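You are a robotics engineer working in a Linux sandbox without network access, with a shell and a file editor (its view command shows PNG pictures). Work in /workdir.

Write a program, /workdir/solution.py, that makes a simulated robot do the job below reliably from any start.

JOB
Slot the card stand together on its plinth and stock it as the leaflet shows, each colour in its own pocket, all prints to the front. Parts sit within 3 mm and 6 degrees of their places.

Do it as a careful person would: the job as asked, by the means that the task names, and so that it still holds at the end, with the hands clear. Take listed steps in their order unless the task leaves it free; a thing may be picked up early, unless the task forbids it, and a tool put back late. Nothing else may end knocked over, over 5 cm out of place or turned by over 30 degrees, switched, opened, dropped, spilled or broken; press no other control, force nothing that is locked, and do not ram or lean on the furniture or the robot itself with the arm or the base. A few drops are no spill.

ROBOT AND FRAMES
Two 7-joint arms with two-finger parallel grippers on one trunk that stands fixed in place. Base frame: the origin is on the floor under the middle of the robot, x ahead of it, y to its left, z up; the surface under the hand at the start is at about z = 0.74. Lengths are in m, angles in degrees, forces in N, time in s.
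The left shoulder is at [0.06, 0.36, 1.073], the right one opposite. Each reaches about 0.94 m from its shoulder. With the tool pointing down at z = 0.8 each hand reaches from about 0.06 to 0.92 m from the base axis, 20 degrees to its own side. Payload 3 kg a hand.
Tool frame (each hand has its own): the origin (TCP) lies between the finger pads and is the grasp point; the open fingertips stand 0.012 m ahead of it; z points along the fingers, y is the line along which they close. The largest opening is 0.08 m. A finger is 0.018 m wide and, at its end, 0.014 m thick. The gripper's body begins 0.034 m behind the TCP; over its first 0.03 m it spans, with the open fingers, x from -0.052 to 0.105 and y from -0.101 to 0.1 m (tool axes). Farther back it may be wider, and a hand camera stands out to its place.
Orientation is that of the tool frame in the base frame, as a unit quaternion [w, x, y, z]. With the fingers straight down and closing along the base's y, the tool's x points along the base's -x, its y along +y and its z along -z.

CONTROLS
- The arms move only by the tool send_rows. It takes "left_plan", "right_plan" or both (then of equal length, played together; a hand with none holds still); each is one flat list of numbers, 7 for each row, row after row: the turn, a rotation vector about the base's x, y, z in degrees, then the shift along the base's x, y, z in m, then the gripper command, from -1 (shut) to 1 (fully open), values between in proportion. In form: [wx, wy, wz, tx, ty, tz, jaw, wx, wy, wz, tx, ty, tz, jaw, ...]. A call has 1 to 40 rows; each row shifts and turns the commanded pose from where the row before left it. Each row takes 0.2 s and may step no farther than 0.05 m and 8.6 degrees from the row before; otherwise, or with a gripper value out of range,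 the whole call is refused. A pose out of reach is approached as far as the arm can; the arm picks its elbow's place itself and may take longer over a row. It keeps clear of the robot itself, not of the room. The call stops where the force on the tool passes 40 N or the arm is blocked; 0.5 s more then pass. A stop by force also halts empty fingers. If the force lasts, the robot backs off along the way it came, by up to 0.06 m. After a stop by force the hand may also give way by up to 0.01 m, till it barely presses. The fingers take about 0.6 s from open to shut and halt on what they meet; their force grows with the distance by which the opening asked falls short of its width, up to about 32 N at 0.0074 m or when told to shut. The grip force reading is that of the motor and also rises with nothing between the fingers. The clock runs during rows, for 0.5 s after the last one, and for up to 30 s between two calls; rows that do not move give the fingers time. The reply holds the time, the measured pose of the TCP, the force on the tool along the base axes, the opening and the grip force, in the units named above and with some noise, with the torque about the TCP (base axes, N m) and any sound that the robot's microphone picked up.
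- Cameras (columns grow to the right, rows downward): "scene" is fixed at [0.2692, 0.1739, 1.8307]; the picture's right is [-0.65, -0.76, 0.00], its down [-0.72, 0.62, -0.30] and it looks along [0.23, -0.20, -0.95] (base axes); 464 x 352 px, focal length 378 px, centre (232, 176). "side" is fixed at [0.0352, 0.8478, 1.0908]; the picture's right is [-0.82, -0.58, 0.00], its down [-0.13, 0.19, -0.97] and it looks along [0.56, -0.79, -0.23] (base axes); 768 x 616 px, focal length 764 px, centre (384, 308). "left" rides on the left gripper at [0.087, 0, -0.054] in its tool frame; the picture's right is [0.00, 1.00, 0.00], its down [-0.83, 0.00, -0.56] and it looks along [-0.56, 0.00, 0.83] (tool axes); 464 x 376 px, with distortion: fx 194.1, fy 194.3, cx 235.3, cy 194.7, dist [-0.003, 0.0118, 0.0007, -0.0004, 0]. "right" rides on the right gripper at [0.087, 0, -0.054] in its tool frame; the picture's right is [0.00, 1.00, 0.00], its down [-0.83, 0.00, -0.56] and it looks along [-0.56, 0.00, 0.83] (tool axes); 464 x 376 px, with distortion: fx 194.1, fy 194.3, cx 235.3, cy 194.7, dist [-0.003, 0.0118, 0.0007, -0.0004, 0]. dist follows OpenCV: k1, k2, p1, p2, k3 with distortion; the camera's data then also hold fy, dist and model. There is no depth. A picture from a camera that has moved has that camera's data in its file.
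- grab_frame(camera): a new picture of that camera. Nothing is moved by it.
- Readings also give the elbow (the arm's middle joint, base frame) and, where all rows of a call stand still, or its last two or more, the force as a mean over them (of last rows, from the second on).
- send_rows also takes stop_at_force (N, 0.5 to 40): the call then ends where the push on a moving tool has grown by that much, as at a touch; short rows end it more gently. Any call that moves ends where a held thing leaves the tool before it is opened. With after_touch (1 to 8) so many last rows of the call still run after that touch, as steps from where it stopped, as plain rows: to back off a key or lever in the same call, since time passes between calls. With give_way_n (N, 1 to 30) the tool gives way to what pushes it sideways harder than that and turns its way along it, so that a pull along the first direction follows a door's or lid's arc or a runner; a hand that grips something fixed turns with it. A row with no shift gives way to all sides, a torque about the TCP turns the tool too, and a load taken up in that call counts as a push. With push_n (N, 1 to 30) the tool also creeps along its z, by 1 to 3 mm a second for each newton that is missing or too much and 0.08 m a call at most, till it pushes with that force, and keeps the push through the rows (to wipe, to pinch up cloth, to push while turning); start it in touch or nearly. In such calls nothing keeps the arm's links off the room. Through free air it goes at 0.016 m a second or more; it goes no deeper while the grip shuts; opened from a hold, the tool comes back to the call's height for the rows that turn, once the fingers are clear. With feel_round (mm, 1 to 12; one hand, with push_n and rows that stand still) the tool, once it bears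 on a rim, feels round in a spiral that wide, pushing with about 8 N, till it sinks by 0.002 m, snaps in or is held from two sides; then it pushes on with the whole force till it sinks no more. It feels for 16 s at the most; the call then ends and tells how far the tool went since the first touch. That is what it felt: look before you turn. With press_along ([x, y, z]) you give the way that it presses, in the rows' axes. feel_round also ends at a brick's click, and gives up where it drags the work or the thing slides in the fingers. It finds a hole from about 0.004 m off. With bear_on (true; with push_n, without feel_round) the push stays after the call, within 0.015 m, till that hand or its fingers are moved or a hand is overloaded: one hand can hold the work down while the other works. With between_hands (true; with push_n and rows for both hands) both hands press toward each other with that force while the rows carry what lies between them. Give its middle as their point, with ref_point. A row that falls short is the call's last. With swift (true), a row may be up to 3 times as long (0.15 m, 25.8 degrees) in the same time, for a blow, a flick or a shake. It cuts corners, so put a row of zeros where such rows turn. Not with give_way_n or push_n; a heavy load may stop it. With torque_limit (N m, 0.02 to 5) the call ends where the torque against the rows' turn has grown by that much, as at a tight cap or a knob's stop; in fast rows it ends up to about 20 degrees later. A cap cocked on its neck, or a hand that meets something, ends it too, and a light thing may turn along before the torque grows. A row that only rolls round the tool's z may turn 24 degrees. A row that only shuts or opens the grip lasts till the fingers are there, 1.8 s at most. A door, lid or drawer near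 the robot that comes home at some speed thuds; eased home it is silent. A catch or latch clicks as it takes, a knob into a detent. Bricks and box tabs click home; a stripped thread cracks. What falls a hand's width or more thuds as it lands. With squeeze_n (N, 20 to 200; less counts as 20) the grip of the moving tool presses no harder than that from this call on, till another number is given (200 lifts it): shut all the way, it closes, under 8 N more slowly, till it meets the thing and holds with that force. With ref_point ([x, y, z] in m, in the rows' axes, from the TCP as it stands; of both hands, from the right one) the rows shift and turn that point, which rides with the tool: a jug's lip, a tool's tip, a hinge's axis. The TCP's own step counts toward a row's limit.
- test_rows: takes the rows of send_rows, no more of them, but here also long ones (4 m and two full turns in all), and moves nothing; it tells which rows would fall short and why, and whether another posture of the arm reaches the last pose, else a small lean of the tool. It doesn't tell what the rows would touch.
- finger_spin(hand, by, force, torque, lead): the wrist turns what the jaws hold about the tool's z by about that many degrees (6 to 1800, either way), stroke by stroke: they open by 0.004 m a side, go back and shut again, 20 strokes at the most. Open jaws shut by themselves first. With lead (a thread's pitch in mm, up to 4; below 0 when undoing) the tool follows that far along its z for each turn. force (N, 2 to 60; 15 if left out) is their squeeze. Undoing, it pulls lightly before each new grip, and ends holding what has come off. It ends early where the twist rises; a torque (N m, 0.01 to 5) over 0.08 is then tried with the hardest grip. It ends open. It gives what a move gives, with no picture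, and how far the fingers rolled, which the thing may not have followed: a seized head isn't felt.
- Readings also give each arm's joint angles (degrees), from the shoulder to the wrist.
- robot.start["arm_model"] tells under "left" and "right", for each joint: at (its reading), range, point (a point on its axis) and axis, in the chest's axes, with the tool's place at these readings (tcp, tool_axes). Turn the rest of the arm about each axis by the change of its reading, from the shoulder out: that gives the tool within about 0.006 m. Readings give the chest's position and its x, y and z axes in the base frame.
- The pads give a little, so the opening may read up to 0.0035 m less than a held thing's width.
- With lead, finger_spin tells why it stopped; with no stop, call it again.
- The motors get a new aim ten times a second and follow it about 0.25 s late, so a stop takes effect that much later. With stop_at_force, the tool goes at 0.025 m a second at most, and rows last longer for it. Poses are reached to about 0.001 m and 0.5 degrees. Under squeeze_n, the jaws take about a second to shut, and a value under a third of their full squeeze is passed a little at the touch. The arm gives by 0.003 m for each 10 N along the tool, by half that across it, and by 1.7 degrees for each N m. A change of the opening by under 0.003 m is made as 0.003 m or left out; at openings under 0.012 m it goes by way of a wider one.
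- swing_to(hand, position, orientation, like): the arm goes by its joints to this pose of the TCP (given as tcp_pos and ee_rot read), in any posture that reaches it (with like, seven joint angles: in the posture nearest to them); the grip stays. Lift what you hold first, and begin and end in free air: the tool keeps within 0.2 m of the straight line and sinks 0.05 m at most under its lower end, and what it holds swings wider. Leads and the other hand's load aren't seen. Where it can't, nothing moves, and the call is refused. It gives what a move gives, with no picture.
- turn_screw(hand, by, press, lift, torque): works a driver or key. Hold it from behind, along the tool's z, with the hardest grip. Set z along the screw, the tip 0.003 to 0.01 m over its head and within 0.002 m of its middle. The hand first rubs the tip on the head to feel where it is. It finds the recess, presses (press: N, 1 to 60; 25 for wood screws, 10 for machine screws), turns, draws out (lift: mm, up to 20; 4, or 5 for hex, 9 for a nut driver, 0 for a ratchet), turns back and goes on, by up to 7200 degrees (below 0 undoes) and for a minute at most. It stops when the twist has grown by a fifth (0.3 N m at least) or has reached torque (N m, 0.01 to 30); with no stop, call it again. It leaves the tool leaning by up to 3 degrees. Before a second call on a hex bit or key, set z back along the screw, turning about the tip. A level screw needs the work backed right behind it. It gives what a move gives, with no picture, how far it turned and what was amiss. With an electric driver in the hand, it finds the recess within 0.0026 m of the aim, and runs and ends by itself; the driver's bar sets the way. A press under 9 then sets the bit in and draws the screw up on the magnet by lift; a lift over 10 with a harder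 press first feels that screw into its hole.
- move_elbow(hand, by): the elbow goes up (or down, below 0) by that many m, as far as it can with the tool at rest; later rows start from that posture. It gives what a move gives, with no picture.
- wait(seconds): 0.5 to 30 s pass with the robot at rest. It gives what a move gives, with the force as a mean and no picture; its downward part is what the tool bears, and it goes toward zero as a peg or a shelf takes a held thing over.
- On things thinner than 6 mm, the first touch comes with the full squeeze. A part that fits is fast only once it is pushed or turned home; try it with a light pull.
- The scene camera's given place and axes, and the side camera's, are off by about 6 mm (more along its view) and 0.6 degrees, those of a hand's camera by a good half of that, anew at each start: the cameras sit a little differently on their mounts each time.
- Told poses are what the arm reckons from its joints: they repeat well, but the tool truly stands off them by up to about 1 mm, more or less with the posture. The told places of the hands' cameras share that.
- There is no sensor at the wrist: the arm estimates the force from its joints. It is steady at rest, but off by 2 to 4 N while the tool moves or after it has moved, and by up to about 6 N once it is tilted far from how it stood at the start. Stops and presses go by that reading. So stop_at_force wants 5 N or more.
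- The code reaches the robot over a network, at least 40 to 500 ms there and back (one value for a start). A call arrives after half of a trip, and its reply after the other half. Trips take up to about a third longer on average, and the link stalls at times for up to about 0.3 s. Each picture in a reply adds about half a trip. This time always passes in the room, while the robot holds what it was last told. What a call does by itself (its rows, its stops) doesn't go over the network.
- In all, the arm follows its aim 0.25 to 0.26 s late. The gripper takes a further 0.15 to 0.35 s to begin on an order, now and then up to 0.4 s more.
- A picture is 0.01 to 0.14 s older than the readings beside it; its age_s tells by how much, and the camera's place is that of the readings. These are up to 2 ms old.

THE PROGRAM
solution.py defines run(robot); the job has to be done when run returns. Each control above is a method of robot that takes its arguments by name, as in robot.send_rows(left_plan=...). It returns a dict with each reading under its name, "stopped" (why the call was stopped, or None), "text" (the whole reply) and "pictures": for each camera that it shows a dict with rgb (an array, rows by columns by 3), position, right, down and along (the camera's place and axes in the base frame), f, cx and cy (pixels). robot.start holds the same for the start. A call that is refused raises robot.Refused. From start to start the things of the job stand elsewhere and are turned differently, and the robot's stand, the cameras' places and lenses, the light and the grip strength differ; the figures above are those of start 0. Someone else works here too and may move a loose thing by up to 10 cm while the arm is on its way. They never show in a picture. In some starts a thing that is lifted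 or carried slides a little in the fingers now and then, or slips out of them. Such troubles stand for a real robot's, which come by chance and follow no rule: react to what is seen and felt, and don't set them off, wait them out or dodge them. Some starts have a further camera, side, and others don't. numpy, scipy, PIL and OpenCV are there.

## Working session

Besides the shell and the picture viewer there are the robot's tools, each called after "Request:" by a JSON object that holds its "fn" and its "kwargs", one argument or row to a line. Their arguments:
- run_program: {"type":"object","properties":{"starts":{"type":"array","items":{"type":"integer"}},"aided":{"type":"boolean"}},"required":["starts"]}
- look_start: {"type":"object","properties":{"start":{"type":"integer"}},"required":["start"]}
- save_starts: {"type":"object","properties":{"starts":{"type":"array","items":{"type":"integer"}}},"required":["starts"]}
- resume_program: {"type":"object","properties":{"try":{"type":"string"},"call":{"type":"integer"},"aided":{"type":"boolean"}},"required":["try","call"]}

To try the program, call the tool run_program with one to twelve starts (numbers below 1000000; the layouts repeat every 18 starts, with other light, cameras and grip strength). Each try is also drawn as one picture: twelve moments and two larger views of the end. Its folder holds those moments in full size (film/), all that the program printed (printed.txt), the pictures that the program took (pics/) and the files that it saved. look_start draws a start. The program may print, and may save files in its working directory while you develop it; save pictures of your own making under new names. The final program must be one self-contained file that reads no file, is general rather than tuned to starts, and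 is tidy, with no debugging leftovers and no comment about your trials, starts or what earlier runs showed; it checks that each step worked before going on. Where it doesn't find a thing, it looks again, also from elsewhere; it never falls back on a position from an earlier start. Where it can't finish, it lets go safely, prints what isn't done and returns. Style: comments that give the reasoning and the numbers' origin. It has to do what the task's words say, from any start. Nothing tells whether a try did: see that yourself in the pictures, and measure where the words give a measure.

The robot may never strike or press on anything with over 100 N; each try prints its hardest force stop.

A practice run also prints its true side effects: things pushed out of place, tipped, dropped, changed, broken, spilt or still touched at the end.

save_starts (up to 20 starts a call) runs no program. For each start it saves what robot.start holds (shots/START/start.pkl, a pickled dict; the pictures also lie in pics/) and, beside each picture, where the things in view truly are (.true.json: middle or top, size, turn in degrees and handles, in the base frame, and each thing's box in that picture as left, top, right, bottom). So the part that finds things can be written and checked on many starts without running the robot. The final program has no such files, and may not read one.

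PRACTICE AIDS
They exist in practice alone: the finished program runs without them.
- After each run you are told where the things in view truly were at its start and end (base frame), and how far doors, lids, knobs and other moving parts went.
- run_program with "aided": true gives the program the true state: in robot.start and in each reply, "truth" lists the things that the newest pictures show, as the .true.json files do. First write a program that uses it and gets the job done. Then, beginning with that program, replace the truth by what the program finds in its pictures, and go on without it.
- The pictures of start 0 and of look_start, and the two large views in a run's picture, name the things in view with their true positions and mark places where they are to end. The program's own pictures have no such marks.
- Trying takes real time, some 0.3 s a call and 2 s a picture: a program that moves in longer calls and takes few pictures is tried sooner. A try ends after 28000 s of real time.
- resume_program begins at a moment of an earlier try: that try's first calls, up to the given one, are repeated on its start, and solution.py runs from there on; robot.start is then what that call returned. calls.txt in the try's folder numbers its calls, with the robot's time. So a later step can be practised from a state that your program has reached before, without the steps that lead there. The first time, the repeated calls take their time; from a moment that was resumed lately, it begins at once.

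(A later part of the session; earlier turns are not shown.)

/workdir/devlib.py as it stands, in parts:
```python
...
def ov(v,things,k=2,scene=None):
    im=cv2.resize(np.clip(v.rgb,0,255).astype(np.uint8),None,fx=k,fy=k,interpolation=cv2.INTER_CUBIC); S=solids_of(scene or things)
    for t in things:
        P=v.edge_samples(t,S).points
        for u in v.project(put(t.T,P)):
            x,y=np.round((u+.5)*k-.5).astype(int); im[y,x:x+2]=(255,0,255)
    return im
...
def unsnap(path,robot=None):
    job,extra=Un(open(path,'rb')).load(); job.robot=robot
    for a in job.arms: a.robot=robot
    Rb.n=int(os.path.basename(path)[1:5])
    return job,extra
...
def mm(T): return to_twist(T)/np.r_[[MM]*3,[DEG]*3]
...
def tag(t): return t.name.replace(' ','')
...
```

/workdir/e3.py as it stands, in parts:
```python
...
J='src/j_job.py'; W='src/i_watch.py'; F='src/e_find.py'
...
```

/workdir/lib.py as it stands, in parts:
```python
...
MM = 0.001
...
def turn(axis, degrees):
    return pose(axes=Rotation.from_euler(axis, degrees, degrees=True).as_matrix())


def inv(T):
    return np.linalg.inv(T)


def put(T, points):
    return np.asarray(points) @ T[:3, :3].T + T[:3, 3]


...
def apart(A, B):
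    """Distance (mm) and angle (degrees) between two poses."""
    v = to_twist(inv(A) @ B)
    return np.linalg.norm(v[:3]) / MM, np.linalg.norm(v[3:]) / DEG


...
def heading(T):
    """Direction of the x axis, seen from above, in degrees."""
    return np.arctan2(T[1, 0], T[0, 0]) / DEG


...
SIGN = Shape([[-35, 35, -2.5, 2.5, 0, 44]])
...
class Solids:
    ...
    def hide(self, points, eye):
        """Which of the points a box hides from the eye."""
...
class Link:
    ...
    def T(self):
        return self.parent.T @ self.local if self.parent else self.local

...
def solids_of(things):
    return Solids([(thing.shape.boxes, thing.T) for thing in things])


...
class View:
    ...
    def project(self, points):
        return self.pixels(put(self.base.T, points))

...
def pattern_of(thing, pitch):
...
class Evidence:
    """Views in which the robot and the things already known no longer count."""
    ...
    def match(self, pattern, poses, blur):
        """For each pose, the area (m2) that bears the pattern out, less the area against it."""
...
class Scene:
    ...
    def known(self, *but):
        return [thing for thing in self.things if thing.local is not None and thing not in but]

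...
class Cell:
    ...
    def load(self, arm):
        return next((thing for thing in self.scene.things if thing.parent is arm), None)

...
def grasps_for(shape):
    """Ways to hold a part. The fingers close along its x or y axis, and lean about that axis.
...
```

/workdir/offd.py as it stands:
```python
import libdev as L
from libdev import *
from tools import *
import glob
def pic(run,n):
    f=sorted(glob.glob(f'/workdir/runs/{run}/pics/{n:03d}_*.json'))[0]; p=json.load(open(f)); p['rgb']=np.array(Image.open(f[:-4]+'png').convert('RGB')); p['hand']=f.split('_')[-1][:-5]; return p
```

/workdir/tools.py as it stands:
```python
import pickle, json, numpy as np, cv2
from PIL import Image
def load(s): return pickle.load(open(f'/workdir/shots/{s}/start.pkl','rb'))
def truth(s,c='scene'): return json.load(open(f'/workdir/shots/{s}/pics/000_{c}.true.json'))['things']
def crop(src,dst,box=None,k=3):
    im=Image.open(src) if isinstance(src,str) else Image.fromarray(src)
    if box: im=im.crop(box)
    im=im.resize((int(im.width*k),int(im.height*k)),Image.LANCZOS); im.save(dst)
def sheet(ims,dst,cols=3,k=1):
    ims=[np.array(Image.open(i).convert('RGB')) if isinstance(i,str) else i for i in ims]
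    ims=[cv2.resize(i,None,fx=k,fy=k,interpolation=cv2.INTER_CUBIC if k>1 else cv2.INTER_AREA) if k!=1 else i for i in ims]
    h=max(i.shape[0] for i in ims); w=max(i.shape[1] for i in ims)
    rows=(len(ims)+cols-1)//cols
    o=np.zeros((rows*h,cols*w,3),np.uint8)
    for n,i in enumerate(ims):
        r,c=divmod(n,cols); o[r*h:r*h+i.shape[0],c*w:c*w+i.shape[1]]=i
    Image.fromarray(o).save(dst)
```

```bash
cd /workdir && sed -n 330,570p src/j_job.py
```

```text
        return chosen

    def on_tray(self, points):
        """How far inside the tray's edge the points lie."""
        return np.min(TRAY.high[:2] - abs(put(inv(self.scene.tray.T), points)[..., :2]), -1)

    def rest_poses(self, thing, turns):
        """Poses for a part to be left in, level and clear of everything."""
        obstacles, poses = self.obstacles(thing, self.scene.tray), []
        for spot, rest, yaw in itertools.product(self.spots(thing), resting(thing.shape, *turns), range(0, 360, 30)):
            T = pose(spot) @ turn("z", yaw + heading(self.scene.tray.T)) @ rest
            inside = self.on_tray(put(T, thing.shape.corners))
            level = inside.min() > 0 if spot[2] > TABLE else inside.max() < -0.01
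            if level and obstacles.clearance(thing.shape.hull, raised(T, 12))[0] > 10 * MM:
                poses.append(T)
        return poses

    def route(self, thing, start, goals, obstacles, stops):
        """The cost of getting a part to a goal with so many stops to regrasp it, and the first move.
        At the last stop it stands upright; at the one before it may lie on any side."""
        if stops == 0:
            return next(((move.cost, move) for move in self.options(thing, start, goals, obstacles)), (np.inf, None))
        turns = [np.eye(4)] if stops == 1 else [turn("x", 90), turn("x", -90)] + [
            turn("y", angle) for angle in (90, -90) if thing.shape is PACK]
        rests, routes = self.rest_poses(thing, turns), []
        for move in (self.options(thing, start, rests, obstacles) if rests else [])[:12 * stops]:
            routes.append((move.cost + self.route(thing, move.goal, goals, obstacles, stops - 1)[0], move))
            if sum(cost < np.inf for cost, _ in routes) == 3:
                break
        return min(routes, key=lambda route: route[0], default=(np.inf, None))

    def start_of(self, thing):
        return None if thing.parent in self.arms else thing.T

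    def first_move(self, thing, goals, *without):
        """The first move of the shortest good route, or None."""
        obstacles, start = self.obstacles(thing, *without), self.start_of(thing)
        direct, move = self.route(thing, start, goals, obstacles, 0)
        if thing.shape is PACK and not thing.read and thing.T[2, 2] < 0.9:
            direct = np.inf  # stood up first, it can be read
        # Beyond a cost of 5, a grasp is close to what the arm or the gaps allow. A flat part
        # topples easily, so it is put down only for more cause, and never on its side.
        flat = thing in self.scene.racked
        for stops in ((1,) if flat else (1, 2)) if direct > 5 + 3 * flat else ():
            cost, other = self.route(thing, start, goals, obstacles, stops)
            if min(cost, direct) < np.inf:
                return move if direct < cost - 1 else other
        return move

    def aside(self, thing, *without):
        """A move that gets a part out of the way, or None."""
        obstacles = self.obstacles(thing, *without)
        for axis, angles in (("x", [0]), ("x", [90, -90]), ("y", [90, -90]), ("y", [180])):
            turns = [turn(axis, angle) for angle in angles]
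            rests = [T for T in self.rest_poses(thing, turns) if apart(T, thing.T)[0] > 50 or thing.parent]
            for move in self.options(thing, self.start_of(thing), rests, obstacles) if rests else []:
                return move
        return None

    def unblock(self, thing, plan, depth=2):
        """The part to move first, and its move: `plan` for the thing itself if that gives one,
        else a neighbour without which it would."""
        move = plan()
        if move:
            return thing, move
        others = [other for other in self.loose_things() if other is not thing]
        places = [thing.T[:3, 3], self.scene.plinth.T[:3, 3]]
        others.sort(key=lambda other: np.linalg.norm(other.T[:3, 3] - places, axis=1).min())
        for count in (1, 2, 3, 5) if depth and not thing.parent in self.arms else ():
            for blockers in itertools.combinations(others[:max(count, 5 - count)], count):
                if plan(*blockers):
                    for other in blockers:
                        with contextlib.suppress(NoWay):
                            return self.unblock(other, functools.partial(self.aside, other), depth - 1)
        raise NoWay(f"there is no way to grasp the {thing.name}")

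    def next_move(self, thing, seat):
        """The part to move next so as to seat this one, and its move."""
        held = next((load for load in map(self.load, self.arms) if load), None)
        stand = Solids([(STAND_SPACE, self.scene.plinth.T)])
        strays = [other for other in self.loose_things()
                  if other is not thing and stand.clearance(other.shape.boxes, other.T)[0] < 0]
        if held is thing or not (held or strays):
            return self.unblock(thing, functools.partial(self.first_move, thing, self.goals(thing, seat)))
        stray = held or max(strays, key=lambda other: other.T[2, 3])
        return self.unblock(stray, functools.partial(self.aside, stray))

    def goals(self, thing, seat):
        both_ways = thing in self.scene.boards + self.scene.shelves
        return [self.scene.plinth.T @ seat @ turn("z", yaw) for yaw in (0, 180)[:1 + both_ways]]


# ---------------------------------------------------------------- the job

class Job(Planner):
    def __init__(self, robot):
        super().__init__(robot)
        self.done = []  # parts and their seats

    def is_seated(self, thing, seat):
        """Within the task's 3 mm and 6 degrees, less what the pictures may be off."""
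        middle = pose(thing.shape.middle)
        return thing.parent is self.scene.plinth and any(
            mm < 2.6 and degrees < 4.5 for mm, degrees in
            (apart(goal @ middle, thing.T @ middle) for goal in self.goals(thing, seat)))

    def advance(self, thing, seat):
        """One move that brings a part nearer to its seat."""
        for lost in [part for part in self.scene.things if part.local is None]:
            self.search(lost)
        moved, move = self.next_move(thing, seat)
        if moved.parent not in self.arms:
            views = self.inspect(moved, move.arm)
            self.review(views, moved)
            if self.is_seated(thing, seat):
                return
            seen, (moved, move) = moved, self.next_move(thing, seat)
            self.pick(moved, move, views if moved is seen else self.inspect(moved, move.arm))
        if moved is thing and any(apart(move.goal, goal)[0] < 10 for goal in self.goals(thing, seat)):
            self.insert(thing, move)
            if thing.shape is PACK and not thing.read:
                self.read_label(thing, move.arm, [self.shoot(move.arm)])
            if thing in self.scene.racked and self.is_seated(thing, seat):
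                # A slot leaves less play than the measurement has error.
                thing.local = min((seat, seat @ turn("z", 180)), key=lambda T: apart(T, thing.local)[1])
        else:
            self.set_down(moved, move)

    def install(self, thing, seat):
        troubles, thing.seat = 0, seat
        for _ in range(24):
            try:
                self.advance(thing, seat)
                if self.is_seated(thing, seat):
                    return
            except Trouble as trouble:
                troubles += 1
                self.recover()
                if troubles > 9:
                    raise
                if isinstance(trouble, StandMoved):
                    self.search_base(self.scene.plinth)
        raise Trouble(f"the {thing.name} does not come to sit in its place")

    def steps(self):
        """Parts and their seats in the leaflet's order. Where it leaves a choice, among the shelves
        and between the packs of a row, the one that is easiest to get at comes first."""
        scene, places = self.scene, seats()
        yield from zip(scene.cheeks + scene.boards, places)
        shelves = list(scene.shelves)
        for seat in places[8:5:-1]:
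            shelf, _ = self.easiest([(shelf, seat) for shelf in shelves])
            shelves.remove(shelf)
            yield shelf, seat
        yield scene.sign, places[9]
        for row in (0, 2, 4):
            pair = list(zip(self.stock[row:row + 2], places[10 + row:]))
            first = self.easiest(pair)
            yield from sorted(pair, key=lambda step: step[0] is not first[0])

    def easiest(self, steps):
        def cost(step):
            thing = step[0]
            return self.route(thing, thing.T, self.goals(*step), self.obstacles(thing), 0)[0]

        return min(steps, key=cost)

    def misplaced(self):
        """A last look at the whole stand from the front: the parts that are not in their seats."""
        plinth, views = self.scene.plinth, []
        front = -plinth.T[:3, 1]
        marks = np.concatenate([outline(thing) for thing in self.stock + [self.scene.sign]])
        for arm in self.arms:
            views += self.look_round(arm, marks, 0.24, 1, lambda d: 2 * min(d @ front, 0.6))
        parts = [thing for thing, _ in self.done]
        free = {plinth: STAND_PLAY, **{thing: spread(0.3, 0.2) for thing in parts},
                **{view.stand: spread(1, 0.15) for view in views}}
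        before = [thing.local for thing in parts]
        sight = fit(views, [plinth] + parts, free, self.scene.known())
        for thing, local in zip(parts, before):
            thing.local = local
        for thing in self.scene.shelves + self.stock:
            if sight[thing][1] > 25:
                self.find_in_seat(thing, views)
        for thing in parts:
            if sight[thing][0] < 0.4 and sight[thing][1] > 40:
                self.inspect(thing, self.arm_for(thing.T[:3, 3]))
        for pack in self.stock:
            self.scene.read_print(pack, views)
        return [(thing, seat) for thing, seat in self.done if not self.is_seated(thing, seat)]

    def build(self):
        for yaw in (0, 35, -35):
            try:
                self.survey(yaw)
                break
            except Trouble:
                self.recover()
                if yaw < 0:
                    raise
        for step in self.steps():
            self.install(*step)
            self.done.append(step)
        for thing, _ in self.misplaced():
            # A shelf can be taken hold of only when its packs are out of the way.
            for pack in self.stock if thing.shape is SHELF else ():
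                if abs((pack.local - thing.local)[1, 3]) < 10 * MM:
                    pack.attach(None)
        for step in self.done:
            if not self.is_seated(*step):
                self.install(*step)

    def stand_clear(self):
        """Puts down what a hand still holds, and takes both hands away."""
        for arm in self.arms:
            for _ in range(3):
                try:
                    load = self.load(arm)
                    if load:
                        self.set_down(*self.unblock(load, functools.partial(self.aside, load)))
                    self.park(arm)
                    break
                except Trouble:
                    self.recover()


def run(robot):
    job = Job(robot)
    try:
        job.build()
    except Trouble as trouble:
        scene, done = job.scene, [thing for thing, _ in job.done]
        left = [thing.name for thing in scene.racked + scene.shelves + scene.packs if thing not in done]
        print(f"Stopped, since {trouble}. Not in place: {', '.join(left) or 'see above'}.")
    job.stand_clear()
```

```bash
cd /workdir && cat ed.py sl.sh devlib.py t21.py vo.py | head -260; ls runs | tail -15
```

```text
def sub(p,*pairs):
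    p='/workdir/'+p; s=open(p).read()
    for a,b in pairs:
        assert a in s,(p,a[:60]); s=s.replace(a,b)
    open(p,'w').write(s)
def cut(p,a,b,new):
    p='/workdir/'+p; s=open(p).read(); i=s.index(a); j=s.index(b,i) if b else len(s); open(p,'w').write(s[:i]+new+s[j:])
sl () 
{ 
    awk -v a=$2 -v b=$3 '{n=substr($1,2)+0} n>=a&&n<=b' runs/$1/log.txt | sed -E "s/ eye .*//; s/stopped.*/STOP/; s/\{.*\} t [0-9.]+//; s/ +/ /g" | cut -c1-${4:-130}
}
# dev only: appended to the program by build.py; logging, snapshots, resume
import sys; sys.path.insert(0,"/workdir")
import pickle, time, os, sys, traceback
np.set_printoptions(precision=2,suppress=True,linewidth=200)
LOG=open('log.txt','a')
def note(*a):
    print(f'[{Rb.n}]',*a,file=LOG,flush=True)
class Rb:
    n=0; truth=None
    def __init__(s,r): s.r=r; s.start=r.start; s.Refused=r.Refused; Rb.truth=r.start.get('truth')
    def __getattr__(s,k):
        if k.startswith('__'): raise AttributeError(k)
        f=getattr(s.r,k)
        def g(**kw):
            Rb.n+=1
            try: rp=f(**kw)
            except s.Refused as e: note('  REFUSED',k,e); raise
            Rb.truth=rp.get('truth',Rb.truth)
            if k!='grab_frame':
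                h=kw.get('hand') or ('left' if 'left_plan' in kw else 'right')
                o={a:b for a,b in kw.items() if not a.endswith('_plan') and a not in('hand','position','orientation','like')}
                extra=[f'{a}:{b}' for a,b in rp.items() if not a.startswith(('left_','right_','chest')) and 'joints allow' not in a and a not in('time_s','text','pictures','truth','stopped')]
                note('  ',k[:5],h[0],len(kw.get(h+'_plan',[]))//7,o or '','t',rp['time_s'],np.round(np.array(rp[h+'_tcp_pos'])*1e3,1),'F',rp[h+'_ft_force'],'gap',round(rp[h+'_finger_gap']*1e3,1),(rp['stopped'] or '')[:150],*extra)
            return rp
        return g
def ov(v,things,k=2,scene=None):
    im=cv2.resize(np.clip(v.rgb,0,255).astype(np.uint8),None,fx=k,fy=k,interpolation=cv2.INTER_CUBIC); S=solids_of(scene or things)
    for t in things:
        P=v.edge_samples(t,S).points
        for u in v.project(put(t.T,P)):
            x,y=np.round((u+.5)*k-.5).astype(int); im[y,x:x+2]=(255,0,255)
    return im
def save_ov(tag,views,things,scene=None,k=2):
    cv2.imwrite(f'o{Rb.n:04d}_{tag}.jpg',np.hstack([ov(v,things,k,scene) for v in views])[...,::-1],[cv2.IMWRITE_JPEG_QUALITY,92])
def strip(job,f):
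    r=job.robot; job.robot=None
    for a in job.arms: a.robot=None
    job.readings.pop('pictures',None)
    try: f()
    finally:
        job.robot=r
        for a in job.arms: a.robot=r
class Pk(pickle.Pickler):
    def persistent_id(s,o):
        if isinstance(o,Shape):
            return next((i for i,x in enumerate(SHAPES) if x is o),None)
        if isinstance(o,type) and globals().get(o.__name__) is o and o.__module__==__name__: return o.__name__
class Un(pickle.Unpickler):
    def persistent_load(s,i): return SHAPES[i] if isinstance(i,int) else globals()[i]
SHAPES=[PLINTH,CHEEK,SIGN,SHELF,PACK,RACK,TRAY,LEAFLET,*BOARDS]
def snap(job,tag,extra=None):
    def f():
        with open(f's{Rb.n:04d}_{tag}.pkl','wb') as o: Pk(o).dump((job,extra))
    strip(job,f)
def unsnap(path,robot=None):
    job,extra=Un(open(path,'rb')).load(); job.robot=robot
    for a in job.arms: a.robot=robot
    Rb.n=int(os.path.basename(path)[1:5])
    return job,extra
_fit=fit
def fit(views,shown,free,scene,reaches=(4,3,2,1.5,1.5)):
    b={l:l.local for l in free}; r=_fit(views,shown,free,scene,reaches)
    if sum(c for _,c in r.values())>0: note('    fit',len(views),' '.join(f'{t.name}:{s:.2f}/{int(c)}' for t,(s,c) in r.items()),'|',' '.join(f'{getattr(l,"name",type(l).__name__)}{np.round(to_twist(inv(b[l])@l.local)/np.r_[[MM]*3,[DEG]*3],2)}' for l in list(free)[:3]))
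    return r
import copy as _copy
_View_init=View.__init__
def _vi(s,picture,mount,robot): _View_init(s,picture,mount,robot); s.picture=picture
View.__init__=_vi
def _vget(s): return {k:v for k,v in s.__dict__.items() if k not in('rgb','light')}
def _vset(s,d):
    m=Mount(); _View_init(s,d['picture'],m,d['robot']); s.__dict__.update(d)
View.__getstate__=_vget; View.__setstate__=_vset
def mm(T): return to_twist(T)/np.r_[[MM]*3,[DEG]*3]
def wrap(cls,name,before=None,after=None):
    f=getattr(cls,name)
    def g(s,*a,**k):
        if before: before(s,*a,**k)
        try: r=f(s,*a,**k)
        except Trouble as e:
            if not getattr(e,'seen',0): e.seen=1; note('TROUBLE in',name,':',e)
            raise
        if after: after(s,r,*a,**k)
        return r
    setattr(cls,name,g)
def tag(t): return t.name.replace(' ','')
def _meas(s,V,t,arms):
    P=s.scene.plinth; L=inv(P.T)@t.T; g=min((x@turn('z',y) for x in seats() for y in (0,180)),key=lambda x:np.linalg.norm((x[:2,3]-L[:2,3]))*3+abs(x[2,3]-L[2,3])*.02+apart(x,L)[1]*.01)
    if getattr(s,'cur',None) is not None: g=min((s.cur@turn('z',y) for y in (0,180)),key=lambda x:apart(x,L)[1])
    note('   REL',t.name,mm(inv(s.cur if getattr(s,'cur',None) is not None else g)@L@inv(g)@(s.cur if getattr(s,'cur',None) is not None else g)),'eye',put(inv(P.T),V[-1].eye)*1e3)
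    snap(s,'m_'+tag(t),V)
def _adv(s,t,seat): s.cur=seat; note('ADVANCE',t.name); snap(s,'adv_'+tag(t))
wrap(Hands,'measure',after=_meas)
wrap(Job,'advance',before=_adv)
wrap(Watch,'inspect',before=lambda s,t,a:note('  inspect',t.name,a.name),after=lambda s,V,t,a:snap(s,'i_'+tag(t),V))
wrap(Watch,'search',before=lambda s,t:note('  SEARCH',t.name))
wrap(Hands,'pick',before=lambda s,t,m,V:note('  pick',t.name,m.arm.name,'cost %.1f w %d open %d'%(m.cost,m.grasp.width,m.opening),'at',m.grasp.T[:3,3]*1e3,'dir',m.grasp.T[:3,2],'lean',(t.T@m.grasp.T)[:3,2]))
wrap(Hands,'set_down',before=lambda s,t,m:note('  SETDOWN',t.name,m.goal[:3,3],m.goal[2,:3]))
wrap(Hands,'insert'); wrap(Hands,'heights',after=lambda s,r,*a:note('  heights',r))
wrap(Scene,'_writing',after=lambda s,r,p,V,z:note('    writing',p.name,z,round(r,2)))
wrap(Hands,'recover',before=lambda s:(note('RECOVER'),snap(s,'rec')))
wrap(Planner,'next_move'); wrap(Planner,'aside',after=lambda s,r,t,*w:note('  aside',t.name,bool(r))); 
_bg=Watch.best_guess
def bg(s,t,V,*a):
    global note
    b=t.local; n=note; note=lambda *a:None
    try: _bg(s,t,V,*a)
    finally: note=n
    d=mm(inv(b)@t.local)
    if abs(d).max()>2.5: note('  RIVAL',t.name,d)
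Watch.best_guess=bg
_fl=Scene.find_loose
def fl(s,t,V,*a,**k):
    r=_fl(s,t,V,*a,**k); note('   FIND',t.name,r,(put(t.T,t.shape.middle)*1e3,t.T[2,:3]) if r else ''); return r
Scene.find_loose=fl
wrap(Watch,'survey',after=lambda s,V,y:snap(s,'survey',V))
wrap(Watch,'look_about',after=lambda s,V,*a:snap(s,'about',V))
wrap(Watch,'read_label',after=lambda s,V,p,*a:note('  LABEL',p.name,p.read,len(V),p.T[2,2].round(1)))
wrap(Hands,'tap_in',before=lambda s,t,taps,d:note('  TAPS',t.name,round(d,1)))
wrap(Hands,'post_watcher',after=lambda s,r,*a:len(r)==2 or note('  NOWATCHER'))
wrap(Job,'misplaced',after=lambda s,r:(note('MISPLACED',[t.name for t,_ in r]),snap(s,'end')))
wrap(Job,'install'); wrap(Watch,'search_base',before=lambda s,b:note('  SEARCH base',b.name))
from offd import *
import sys,re
L.note=lambda *a:None
rows=[]
for a in sys.argv[1:]:
    run,call=a.split(':'); f=glob.glob(f'runs/{run}/s{int(call):04d}_m_*.pkl')[0]; J,V=unsnap(f); t=J.scene.sign
    t.local=inv(min(grasps_for(SIGN),key=lambda g:np.hypot(*apart(inv(g.T),t.local)*np.array([.3,1]))).T); ims=[]
    for v in V[:2]:
        k=2 if not ims else 4
        c=((v.project(put(t.T,t.shape.middle))+.5)*k).astype(int)
        im=np.pad(ov(v,[t],k,J.scene.known()),((300,300),(300,300),(0,0))); ims.append(im[c[1]+170:c[1]+430,c[0]+130:c[0]+470])
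    rows.append(np.hstack(ims+[0*ims[0]]*(2-len(ims))))
cv2.imwrite('v/a.png',np.vstack(rows)[...,::-1])
# vo.py run:call[:k] ... -> crops round the snapshot's part in all its views, with overlay
from offd import *
import glob,sys
L.note=lambda *a:None
rows=[]
for a in sys.argv[1:]:
    run,call,*k=a.split(':'); k=int(k[0]) if k else 3
    f=sorted(glob.glob(f'runs/{run}/s{int(call):04d}_[mi]_*.pkl'))[0]; J,V=unsnap(f); S=J.scene
    t=[x for x in S.things if tag(x)==f.split('_')[-1][:-4]][0]; ims=[]
    for v in V[:2]:
        c=((v.project(put(t.T,t.shape.middle))+.5)*k).astype(int)
        im=np.pad(ov(v,[t],k,S.known()),((300,300),(300,300),(0,0))); c=np.clip(c,0,np.array(v.size)*k); ims.append(im[c[1]+150:c[1]+450,c[0]+100:c[0]+500])
    rows.append(np.hstack(ims+[0*ims[0]]*(2-len(ims))))
cv2.imwrite('v/a.png',np.vstack(rows)[...,::-1])
022_start35
022_start39
022_start41
023_start36
023_start37
023_start38
023_start40
023_start42
023_start43
023_start44
023_start45
023_start46
023_start47
023_start48
023_start49
```

```bash
cd /workdir && . ./sl.sh; grep -n "price sign" runs/023_start49/log.txt | grep -E "pick|REL|RIVAL|TAPS|TROUBLE|SETDOWN" | cut -c1-190 | head -30; echo; grep -n "price sign" runs/023_start44/log.txt | grep -E "pick|REL|RIVAL|TAPS|TROUBLE|SETDOWN" | cut -c1-190 | head -40
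```

```text
441:[368]   pick price sign right cost 3.5 w 70 open 80 at [ 0.  0. 34.] dir [-0.    0.57 -0.82] lean [ 0.56  0.13 -0.82]
457:[383]   RIVAL price sign [-0.02  4.43 -2.32  7.    0.   -0.07]
459:[383]    REL price sign [ 0.68  5.36 30.26  7.17  0.03  0.01] eye [-155.93  -48.    176.24]
463:[387]    REL price sign [ 0.02 -1.99 19.03 -0.08  0.15  0.05] eye [-155.95  -48.17  176.41]
467:[391]    REL price sign [-0.23  0.05  8.74 -0.08  0.13  0.03] eye [-155.72  -48.13  176.62]
468:[391]   TAPS price sign 8.8
497:[420]    REL price sign [ 0.79 -3.   18.59 -0.06  0.14  0.04] eye [-155.57  -48.32  176.38]
501:[424]    REL price sign [ 0.07  0.21  8.25 -0.08  0.13  0.05] eye [-155.48  -48.67  176.48]
502:[424]   TAPS price sign 8.3
531:[453]    REL price sign [ 0.38 -2.38 18.5  -0.07  0.13  0.06] eye [-155.36  -48.54  176.54]
535:[457]    REL price sign [-0.06 -0.1   7.59 -0.08  0.11  0.07] eye [-155.16  -48.86  176.42]
536:[457]   TAPS price sign 7.7
567:[487]    REL price sign [ 0.01  1.99 -0.02 -2.46  0.1   0.7 ] eye [-154.91  -49.24  176.45]
589:[507]   RIVAL price sign [-0.04 -0.06 10.51 -0.05 -0.    0.03]
641:[567] TROUBLE in search : the price sign is not to be found
702:[636] TROUBLE in search : the price sign is not to be found
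763:[705] TROUBLE in search : the price sign is not to be found
780:[719]   RIVAL price sign [-0.07 -1.03 10.49  1.37 -0.04  0.13]
825:[774] TROUBLE in search : the price sign is not to be found
886:[843] TROUBLE in search : the price sign is not to be found
947:[912] TROUBLE in search : the price sign is not to be found
964:[926]   RIVAL price sign [-0.14 -0.86 10.5   1.17  0.05 -0.05]
1009:[981] TROUBLE in search : the price sign is not to be found
1026:[995]   RIVAL price sign [-0.31 -1.04 10.49  1.28  0.02  0.15]
1071:[1050] TROUBLE in search : the price sign is not to be found
1088:[1064]   RIVAL price sign [-0.1  -0.9  10.5   1.16  0.09 -0.06]
1133:[1119] TROUBLE in search : the price sign is not to be found
1150:[1133]   RIVAL price sign [-0.12 -0.9  10.5   1.09 -0.12  0.33]
1195:[1188] TROUBLE in search : the price sign is not to be found

448:[371]   pick price sign left cost 2.8 w 70 open 80 at [ 0.  0. 34.] dir [ 0.   -0.42 -0.91] lean [-0.42  0.01 -0.91]
457:[378]   SETDOWN price sign [ 0.32 -0.25  0.75] [0. 0. 1.]
472:[389]   SETDOWN price sign [ 0.32 -0.25  0.75] [0. 0. 1.]
477:[396]   RIVAL price sign [ 0.    1.3  -3.18  0.   -0.05  0.08]
492:[404]   pick price sign left cost 3.3 w 70 open 80 at [ 0.  0. 34.] dir [-0.    0.57 -0.82] lean [ 0.5  -0.29 -0.82]
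512:[423]   RIVAL price sign [ 0.01  4.48 -1.08  7.    0.    0.03]
514:[423]    REL price sign [-0.69  4.39 31.67  6.89  0.08  0.08] eye [150.21 -31.74 247.23]
518:[427]   RIVAL price sign [-0.    4.62 -0.52  6.99  0.03  0.11]
520:[427]    REL price sign [ 0.36  2.63 19.43  7.26  0.04  0.11] eye [150.21 -32.2  247.17]
524:[431]    REL price sign [ 1.27  0.71  9.99  0.52 -0.32  0.03] eye [150.76 -32.3  247.05]
525:[431]   TAPS price sign 10.2
554:[460]    REL price sign [-0.62 -2.66 19.98  0.18 -0.1  -0.12] eye [150.37 -32.79 246.98]
558:[464]    REL price sign [-0.23 -0.33  7.9   0.18 -0.07 -0.27] eye [150.38 -33.23 246.88]
559:[464]   TAPS price sign 7.9
589:[493]    REL price sign [-0.37 -2.97 19.98 -0.28 -0.14 -0.21] eye [150.12 -33.11 247.12]
593:[497]    REL price sign [ 0.56  0.66  9.8   0.5   0.03 -0.25] eye [151.04 -33.32 246.68]
594:[497]   TAPS price sign 9.8
623:[526]    REL price sign [-0.12 -2.94 19.98  0.06 -0.12 -0.08] eye [150.39 -33.4  246.98]
627:[530]    REL price sign [ 1.39  1.63 10.09  0.63 -0.26 -0.13] eye [151.77 -33.63 246.47]
628:[530]   TAPS price sign 10.3
656:[557] TROUBLE in insert : the price sign does not go in
660:[558]   SETDOWN price sign [ 0.38 -0.18  0.75] [0. 0. 1.]
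738:[650] TROUBLE in search : the price sign is not to be found
800:[722] TROUBLE in search : the price sign is not to be found
862:[794] TROUBLE in search : the price sign is not to be found
924:[866] TROUBLE in search : the price sign is not to be found
986:[938] TROUBLE in search : the price sign is not to be found
1048:[1010] TROUBLE in search : the price sign is not to be found
1110:[1082] TROUBLE in search : the price sign is not to be found
1172:[1154] TROUBLE in search : the price sign is not to be found
```

```bash
cd /workdir && cat offd.py && cat > t21.py <<'E'
from offd import *
import sys,re
L.note=lambda *a:None
rows=[]
for a in sys.argv[1:]:
    run,call=a.split(':'); f=glob.glob(f'runs/{run}/s{int(call):04d}_m_*.pkl')[0]; J,V=unsnap(f); t=J.scene.sign
    ln=[l for l in open(f'runs/{run}/log.txt') if 'pick price sign' in l and int(l[1:l.index(']')])<int(call)][-1]
    at,dr=[np.array(x.split(),float) for x in re.findall(r'\[([-\d. ]+)\]',ln)[1:3]]
    G=[g for g in grasps_for(SIGN) if abs(g.T[:3,3]*1e3-at).max()<.1 and abs(g.T[:3,2]-dr).max()<.02]
    g=min(G,key=lambda g:apart(inv(g.T),t.local)[1]); print(a,at,dr,g.T[:3,0],'est',mm(g.T@t.local))
    t.local=inv(g.T); ims=[]
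    for v in V[:2]:
        k=3 if not ims else 5
        c=((v.project(put(t.T,t.shape.middle))+.5)*k).astype(int)
        im=np.pad(ov(v,[t],k,J.scene.known()),((300,300),(300,300),(0,0))); ims.append(im[c[1]+130:c[1]+470,c[0]+50:c[0]+550])
    rows.append(np.hstack(ims+[0*ims[0]]*(2-len(ims))))
cv2.imwrite('v/a.png',np.vstack(rows)[...,::-1])
E
python t21.py 023_start49:383 023_start44:423
```

```text
import libdev as L
from libdev import *
from tools import *
import glob
def pic(run,n):
    f=sorted(glob.glob(f'/workdir/runs/{run}/pics/{n:03d}_*.json'))[0]; p=json.load(open(f)); p['rgb']=np.array(Image.open(f[:-4]+'png').convert('RGB')); p['hand']=f.split('_')[-1][:-5]; return p
023_start49:383 [ 0.  0. 34.] [-0.    0.57 -0.82] [0.   0.82 0.57] est [ 0.03  4.47 -2.33  6.99  0.06 -0.1 ]
023_start44:423 [ 0.  0. 34.] [-0.    0.57 -0.82] [0.   0.82 0.57] est [ 0.03  4.88 -1.08  6.99  0.04  0.1 ]
```

View /workdir/v/a.png

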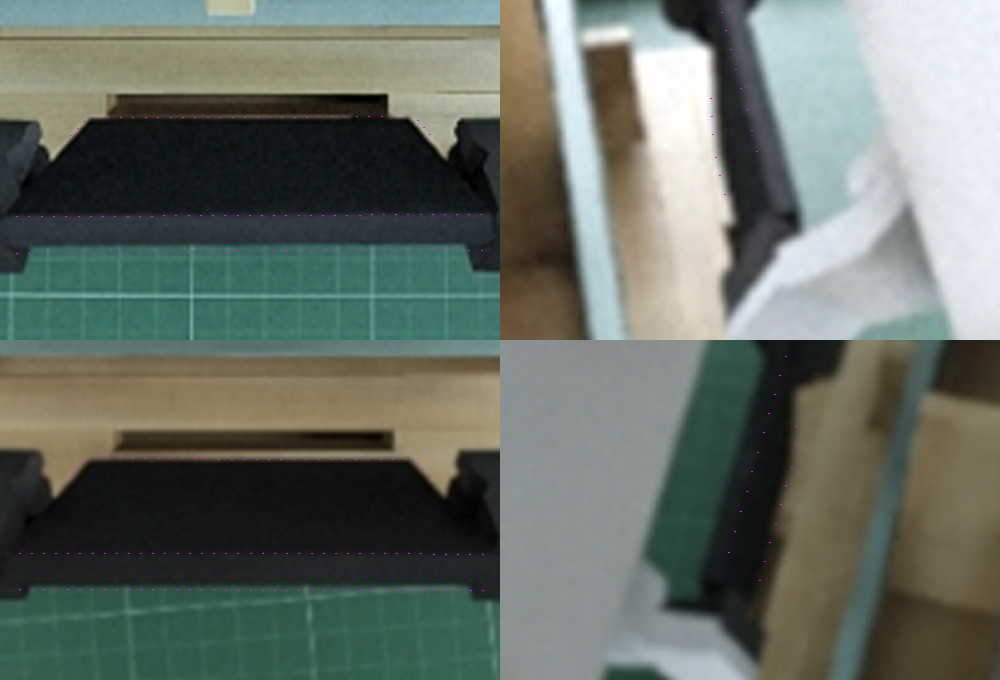

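```bash
cd /workdir && . ./sl.sh; grep -n "yellow" runs/023_start48/log.txt | grep -vE "fit " | cut -c1-200 | head -60; ls runs/023_start48/ | grep -i yellow; cat runs/023_start48/printed.txt | tail -5
```

```text
45:[49]    FIND yellow pack True (array([ 734.59, -331.56,  790.18]), array([ 0.02, -0.  ,  1.  ]))
634:[519] ADVANCE yellow pack
635:[519]   inspect yellow pack right
642:[526]     writing yellow pack 30 0.0
643:[526]     writing yellow pack -30 -0.04
644:[526]   LABEL yellow pack True 0 1.0
649:[526]   pick yellow pack right cost 2.5 w 24 open 42 at [ 0.   0.  49.5] dir [-0.  0. -1.] lean [ 0. -0. -1.]
667:[543]    REL yellow pack [-0.38  0.17 80.08 -0.01 -0.42  0.2 ] eye [-171.35 -233.03  323.64]
672:[547]    REL yellow pack [-0.41 -1.84 37.75  0.26 -0.36  0.33] eye [-171.72 -233.04  323.75]
678:[553]    REL yellow pack [ 0.69 -0.48 -0.    0.17  0.07 -0.35] eye [-171.43 -233.    323.66]
867:[703]     writing yellow pack 30 0.05
868:[703]     writing yellow pack -30 0.05
877:[703] MISPLACED ['yellow pack']
878:[703] ADVANCE yellow pack
879:[703] TROUBLE in next_move : there is no way to grasp the yellow pack
881:[703] ADVANCE yellow pack
882:[703] TROUBLE in next_move : there is no way to grasp the yellow pack
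884:[703] ADVANCE yellow pack
885:[703] TROUBLE in next_move : there is no way to grasp the yellow pack
887:[703] ADVANCE yellow pack
888:[703] TROUBLE in next_move : there is no way to grasp the yellow pack
890:[703] ADVANCE yellow pack
891:[703] TROUBLE in next_move : there is no way to grasp the yellow pack
893:[703] ADVANCE yellow pack
894:[703] TROUBLE in next_move : there is no way to grasp the yellow pack
896:[703] ADVANCE yellow pack
897:[703] TROUBLE in next_move : there is no way to grasp the yellow pack
899:[703] ADVANCE yellow pack
900:[703] TROUBLE in next_move : there is no way to grasp the yellow pack
902:[703] ADVANCE yellow pack
903:[703] TROUBLE in next_move : there is no way to grasp the yellow pack
905:[703] ADVANCE yellow pack
906:[703] TROUBLE in next_move : there is no way to grasp the yellow pack
s0519_adv_yellowpack.pkl
s0526_i_yellowpack.pkl
s0543_m_yellowpack.pkl
s0547_m_yellowpack.pkl
s0553_m_yellowpack.pkl
s0703_adv_yellowpack.pkl
Stopped, since there is no way to grasp the yellow pack. Not in place: see above.
```

```bash
cd /workdir && cat > t22.py <<'E'
from offd import *
L.note=lambda *a:None
J,V=unsnap('runs/023_start48/s0526_i_yellowpack.pkl'); S=J.scene; t=[x for x in S.packs if x.colour=='yellow'][0]
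ims=[]
for v in V:
    print('eye in pack',put(inv(t.T),v.eye)*1e3)
    k=2; c=((v.project(put(t.T,t.shape.middle))+.5)*k).astype(int)
    im=np.pad(ov(v,[t],k,S.known()),((300,300),(300,300),(0,0))); ims.append(im[c[1]+150:c[1]+450,c[0]+100:c[0]+500])
ev=Evidence(V,S.known(t,S.tray,S.rack),t.colour); fine=pattern_of(t,7)
print(ev.match(fine,np.array([t.T,t.T@turn('z',180)]),.7))
J2,V2=unsnap(glob.glob('runs/023_start48/s*_survey.pkl')[0]); S2=J2.scene; t2=[x for x in S2.packs if x.colour=='yellow'][0]
ev=Evidence(V2,S2.known(t2,S2.tray,S2.rack),t.colour); print(heading(t2.T),heading(t.T),ev.match(fine,np.array([t2.T,t2.T@turn('z',180)]),.7))
cv2.imwrite('v/a.png',np.hstack(ims)[...,::-1])
E
python t22.py
```

```text
eye in pack [-69.53  26.34 172.57]
eye in pack [ -79.87 -131.08  107.23]
[0. 0.]
-99.63196198765117 79.75436697334433 [0.03 0.01]
```

View /workdir/v/a.png

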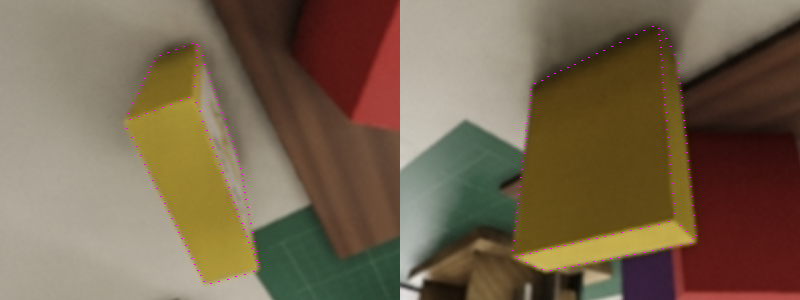

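```bash
cd /workdir && cat > t23.py <<'E'
from offd import *
import sys
L.note=lambda *a:None
def face_score(S,pack,view,side):
    inner=[[x,side*12.2,z] for x in (-26,-13,0,13,26) for z in (-36,-24,-12,0,12,24,36)]
    rim=[[x,side*12.2,z] for x in (-35,35) for z in (-36,-18,0,18,36)]+[[x,side*12.2,z] for x in (-26,-13,0,13,26) for z in (-46.5,46.5)]
    marks=put(pack.T,np.array(inner+rim)*MM)
    e=put(inv(pack.T),view.eye)-[0,side*.012,0]; cos=side*e[1]/np.linalg.norm(e)
    if cos<0.1: return None
    at=view.project(marks); solids=solids_of(S.known(pack))
    ok=(at>2).all(1)&(at<np.array(view.size)-3).all(1)&~solids.hide(marks,view.eye)&~view.robot.hide(marks,view.eye)
    c=cv2.remap(view.rgb,np.float32(at[None]),None,cv2.INTER_LINEAR)[0]/np.median(view.mount.casts,0)
    n=len(inner)
    if ok[:n].sum()<10 or ok[n:].sum()<6: return None
    pale=c.min(1)/c.max(1)
    m=c.min(1)
    return cos,np.linalg.norm(e),ok[:n].sum(),ok[n:].sum(),np.log(np.percentile(m[:n][ok[:n]],60)/np.median(m[n:][ok[n:]])),np.percentile(pale[:n][ok[:n]],60),np.median(pale[n:][ok[n:]])
out=[]
for f in sorted(glob.glob('runs/02[0-3]_*/s*_[im]_*pack.pkl')):
    try: J,V=unsnap(f)
    except Exception as e: continue
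    S=J.scene; t=[x for x in S.packs if tag(x)==f.split('_')[-1][:-4]][0]
    for i,v in enumerate(V):
        for side in (-1,1):
            r=face_score(S,t,v,side)
            if r: out.append((f,i,t.colour,side,*r))
pickle.dump(out,open('faces.pkl','wb'))
E
time python t23.py; python - <<'E'
import pickle,numpy as np
o=pickle.load(open('/workdir/faces.pkl','rb')); print(len(o))
for col in ('pink','red','yellow','green','blue','purple'):
  for side in (-1,1):
    for lo,hi in ((.1,.3),(.3,1)):
      a=np.array([r[4:] for r in o if r[2]==col and r[3]==side and lo<=r[4]<hi])
      if len(a): print(col,side,lo,len(a),'ratio',np.round(np.percentile(a[:,4],[0,3,50,97,100]),2),'pale',np.round(np.percentile(a[:,5],[0,3,50,97,100]),2),'diff',np.round(np.percentile(a[:,5]-a[:,6],[0,3,50,97,100]),2))
E
```

```text
323
pink -1 0.1 9 ratio [0.24 0.25 0.38 0.47 0.48] pale [0.94 0.94 0.97 0.99 0.99] diff [0.08 0.09 0.17 0.29 0.29]
pink -1 0.3 15 ratio [0.16 0.16 0.35 0.71 0.82] pale [0.9  0.9  0.96 0.99 0.99] diff [0.09 0.09 0.25 0.33 0.34]
pink 1 0.1 12 ratio [-0.37 -0.34  0.05  0.38  0.48] pale [0.56 0.57 0.61 0.66 0.67] diff [-0.04 -0.04 -0.    0.02  0.02]
pink 1 0.3 10 ratio [-0.21 -0.2   0.    0.14  0.14] pale [0.54 0.55 0.62 0.65 0.65] diff [-0.04 -0.03 -0.01  0.01  0.01]
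red -1 0.1 14 ratio [0.19 0.24 0.68 1.24 1.3 ] pale [0.82 0.82 0.91 0.97 0.97] diff [0.09 0.1  0.23 0.59 0.62]
red -1 0.3 18 ratio [0.75 0.82 1.41 1.58 1.65] pale [0.9  0.9  0.96 0.99 0.99] diff [0.46 0.47 0.63 0.69 0.69]
red 1 0.1 4 ratio [-0.02 -0.02  0.01  0.1   0.11] pale [0.3  0.3  0.33 0.42 0.43] diff [-0.05 -0.05 -0.02 -0.01 -0.01]
red 1 0.3 30 ratio [-0.37 -0.24  0.    0.12  0.15] pale [0.3  0.3  0.34 0.44 0.48] diff [-0.04 -0.03 -0.    0.06  0.07]
yellow -1 0.1 12 ratio [0.2  0.22 0.49 0.76 0.82] pale [0.8  0.83 0.92 0.98 0.98] diff [0.15 0.15 0.18 0.42 0.43]
yellow -1 0.3 22 ratio [-0.13 -0.09  0.8   1.21  1.27] pale [0.25 0.26 0.93 0.99 0.99] diff [-0.08 -0.08  0.51  0.62  0.64]
yellow 1 0.1 4 ratio [-0.11 -0.1   0.07  0.13  0.13] pale [0.31 0.31 0.4  0.52 0.52] diff [-0.06 -0.06 -0.02  0.02  0.02]
yellow 1 0.3 41 ratio [-0.33 -0.22 -0.02  0.05  0.06] pale [0.27 0.28 0.37 0.49 0.5 ] diff [-0.07 -0.06 -0.01  0.01  0.02]
green -1 0.1 15 ratio [0.15 0.22 0.6  0.97 0.98] pale [0.84 0.89 0.96 0.98 0.98] diff [0.03 0.04 0.11 0.36 0.38]
green -1 0.3 20 ratio [0.72 0.81 1.17 1.37 1.44] pale [0.82 0.84 0.97 0.99 0.99] diff [0.3  0.31 0.41 0.5  0.52]
green 1 0.1 7 ratio [-0.14 -0.12  0.03  0.08  0.08] pale [0.53 0.53 0.61 0.65 0.65] diff [-0.05 -0.04  0.01  0.02  0.02]
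green 1 0.3 8 ratio [-0.02 -0.01  0.03  0.08  0.09] pale [0.46 0.46 0.5  0.59 0.6 ] diff [-0.04 -0.04 -0.01  0.01  0.02]
blue -1 0.1 3 ratio [0.54 0.56 0.75 0.92 0.94] pale [0.98 0.98 0.98 0.98 0.99] diff [0.28 0.28 0.34 0.44 0.44]
blue -1 0.3 15 ratio [0.9  0.92 1.37 1.48 1.49] pale [0.92 0.93 0.97 0.98 0.99] diff [0.44 0.46 0.65 0.68 0.68]
blue 1 0.1 15 ratio [-0.34 -0.31 -0.02  0.34  0.44] pale [0.37 0.37 0.47 0.58 0.59] diff [-0.39 -0.34 -0.06  0.19  0.19]
blue 1 0.3 10 ratio [-0.26 -0.25  0.    0.17  0.2 ] pale [0.33 0.33 0.35 0.37 0.37] diff [-0.03 -0.03 -0.02  0.02  0.02]
purple -1 0.1 14 ratio [0.01 0.05 0.68 0.99 1.  ] pale [0.86 0.87 0.96 0.99 0.99] diff [0.01 0.01 0.17 0.39 0.4 ]
purple -1 0.3 12 ratio [0.55 0.59 0.86 1.15 1.19] pale [0.84 0.87 0.97 0.99 0.99] diff [0.3  0.3  0.37 0.48 0.48]
purple 1 0.1 2 ratio [0.04 0.04 0.05 0.06 0.06] pale [0.5  0.5  0.55 0.59 0.6 ] diff [-0.1  -0.09 -0.08 -0.07 -0.07]
purple 1 0.3 11 ratio [-0.13 -0.12 -0.02  0.1   0.1 ] pale [0.5  0.51 0.54 0.56 0.57] diff [-0.06 -0.06 -0.02  0.02  0.03]/workdir/t23.py:15: RuntimeWarning: invalid value encountered in divide
  pale=c.min(1)/c.max(1)

real	0m15.555s
user	0m13.907s
sys	0m1.774s
```

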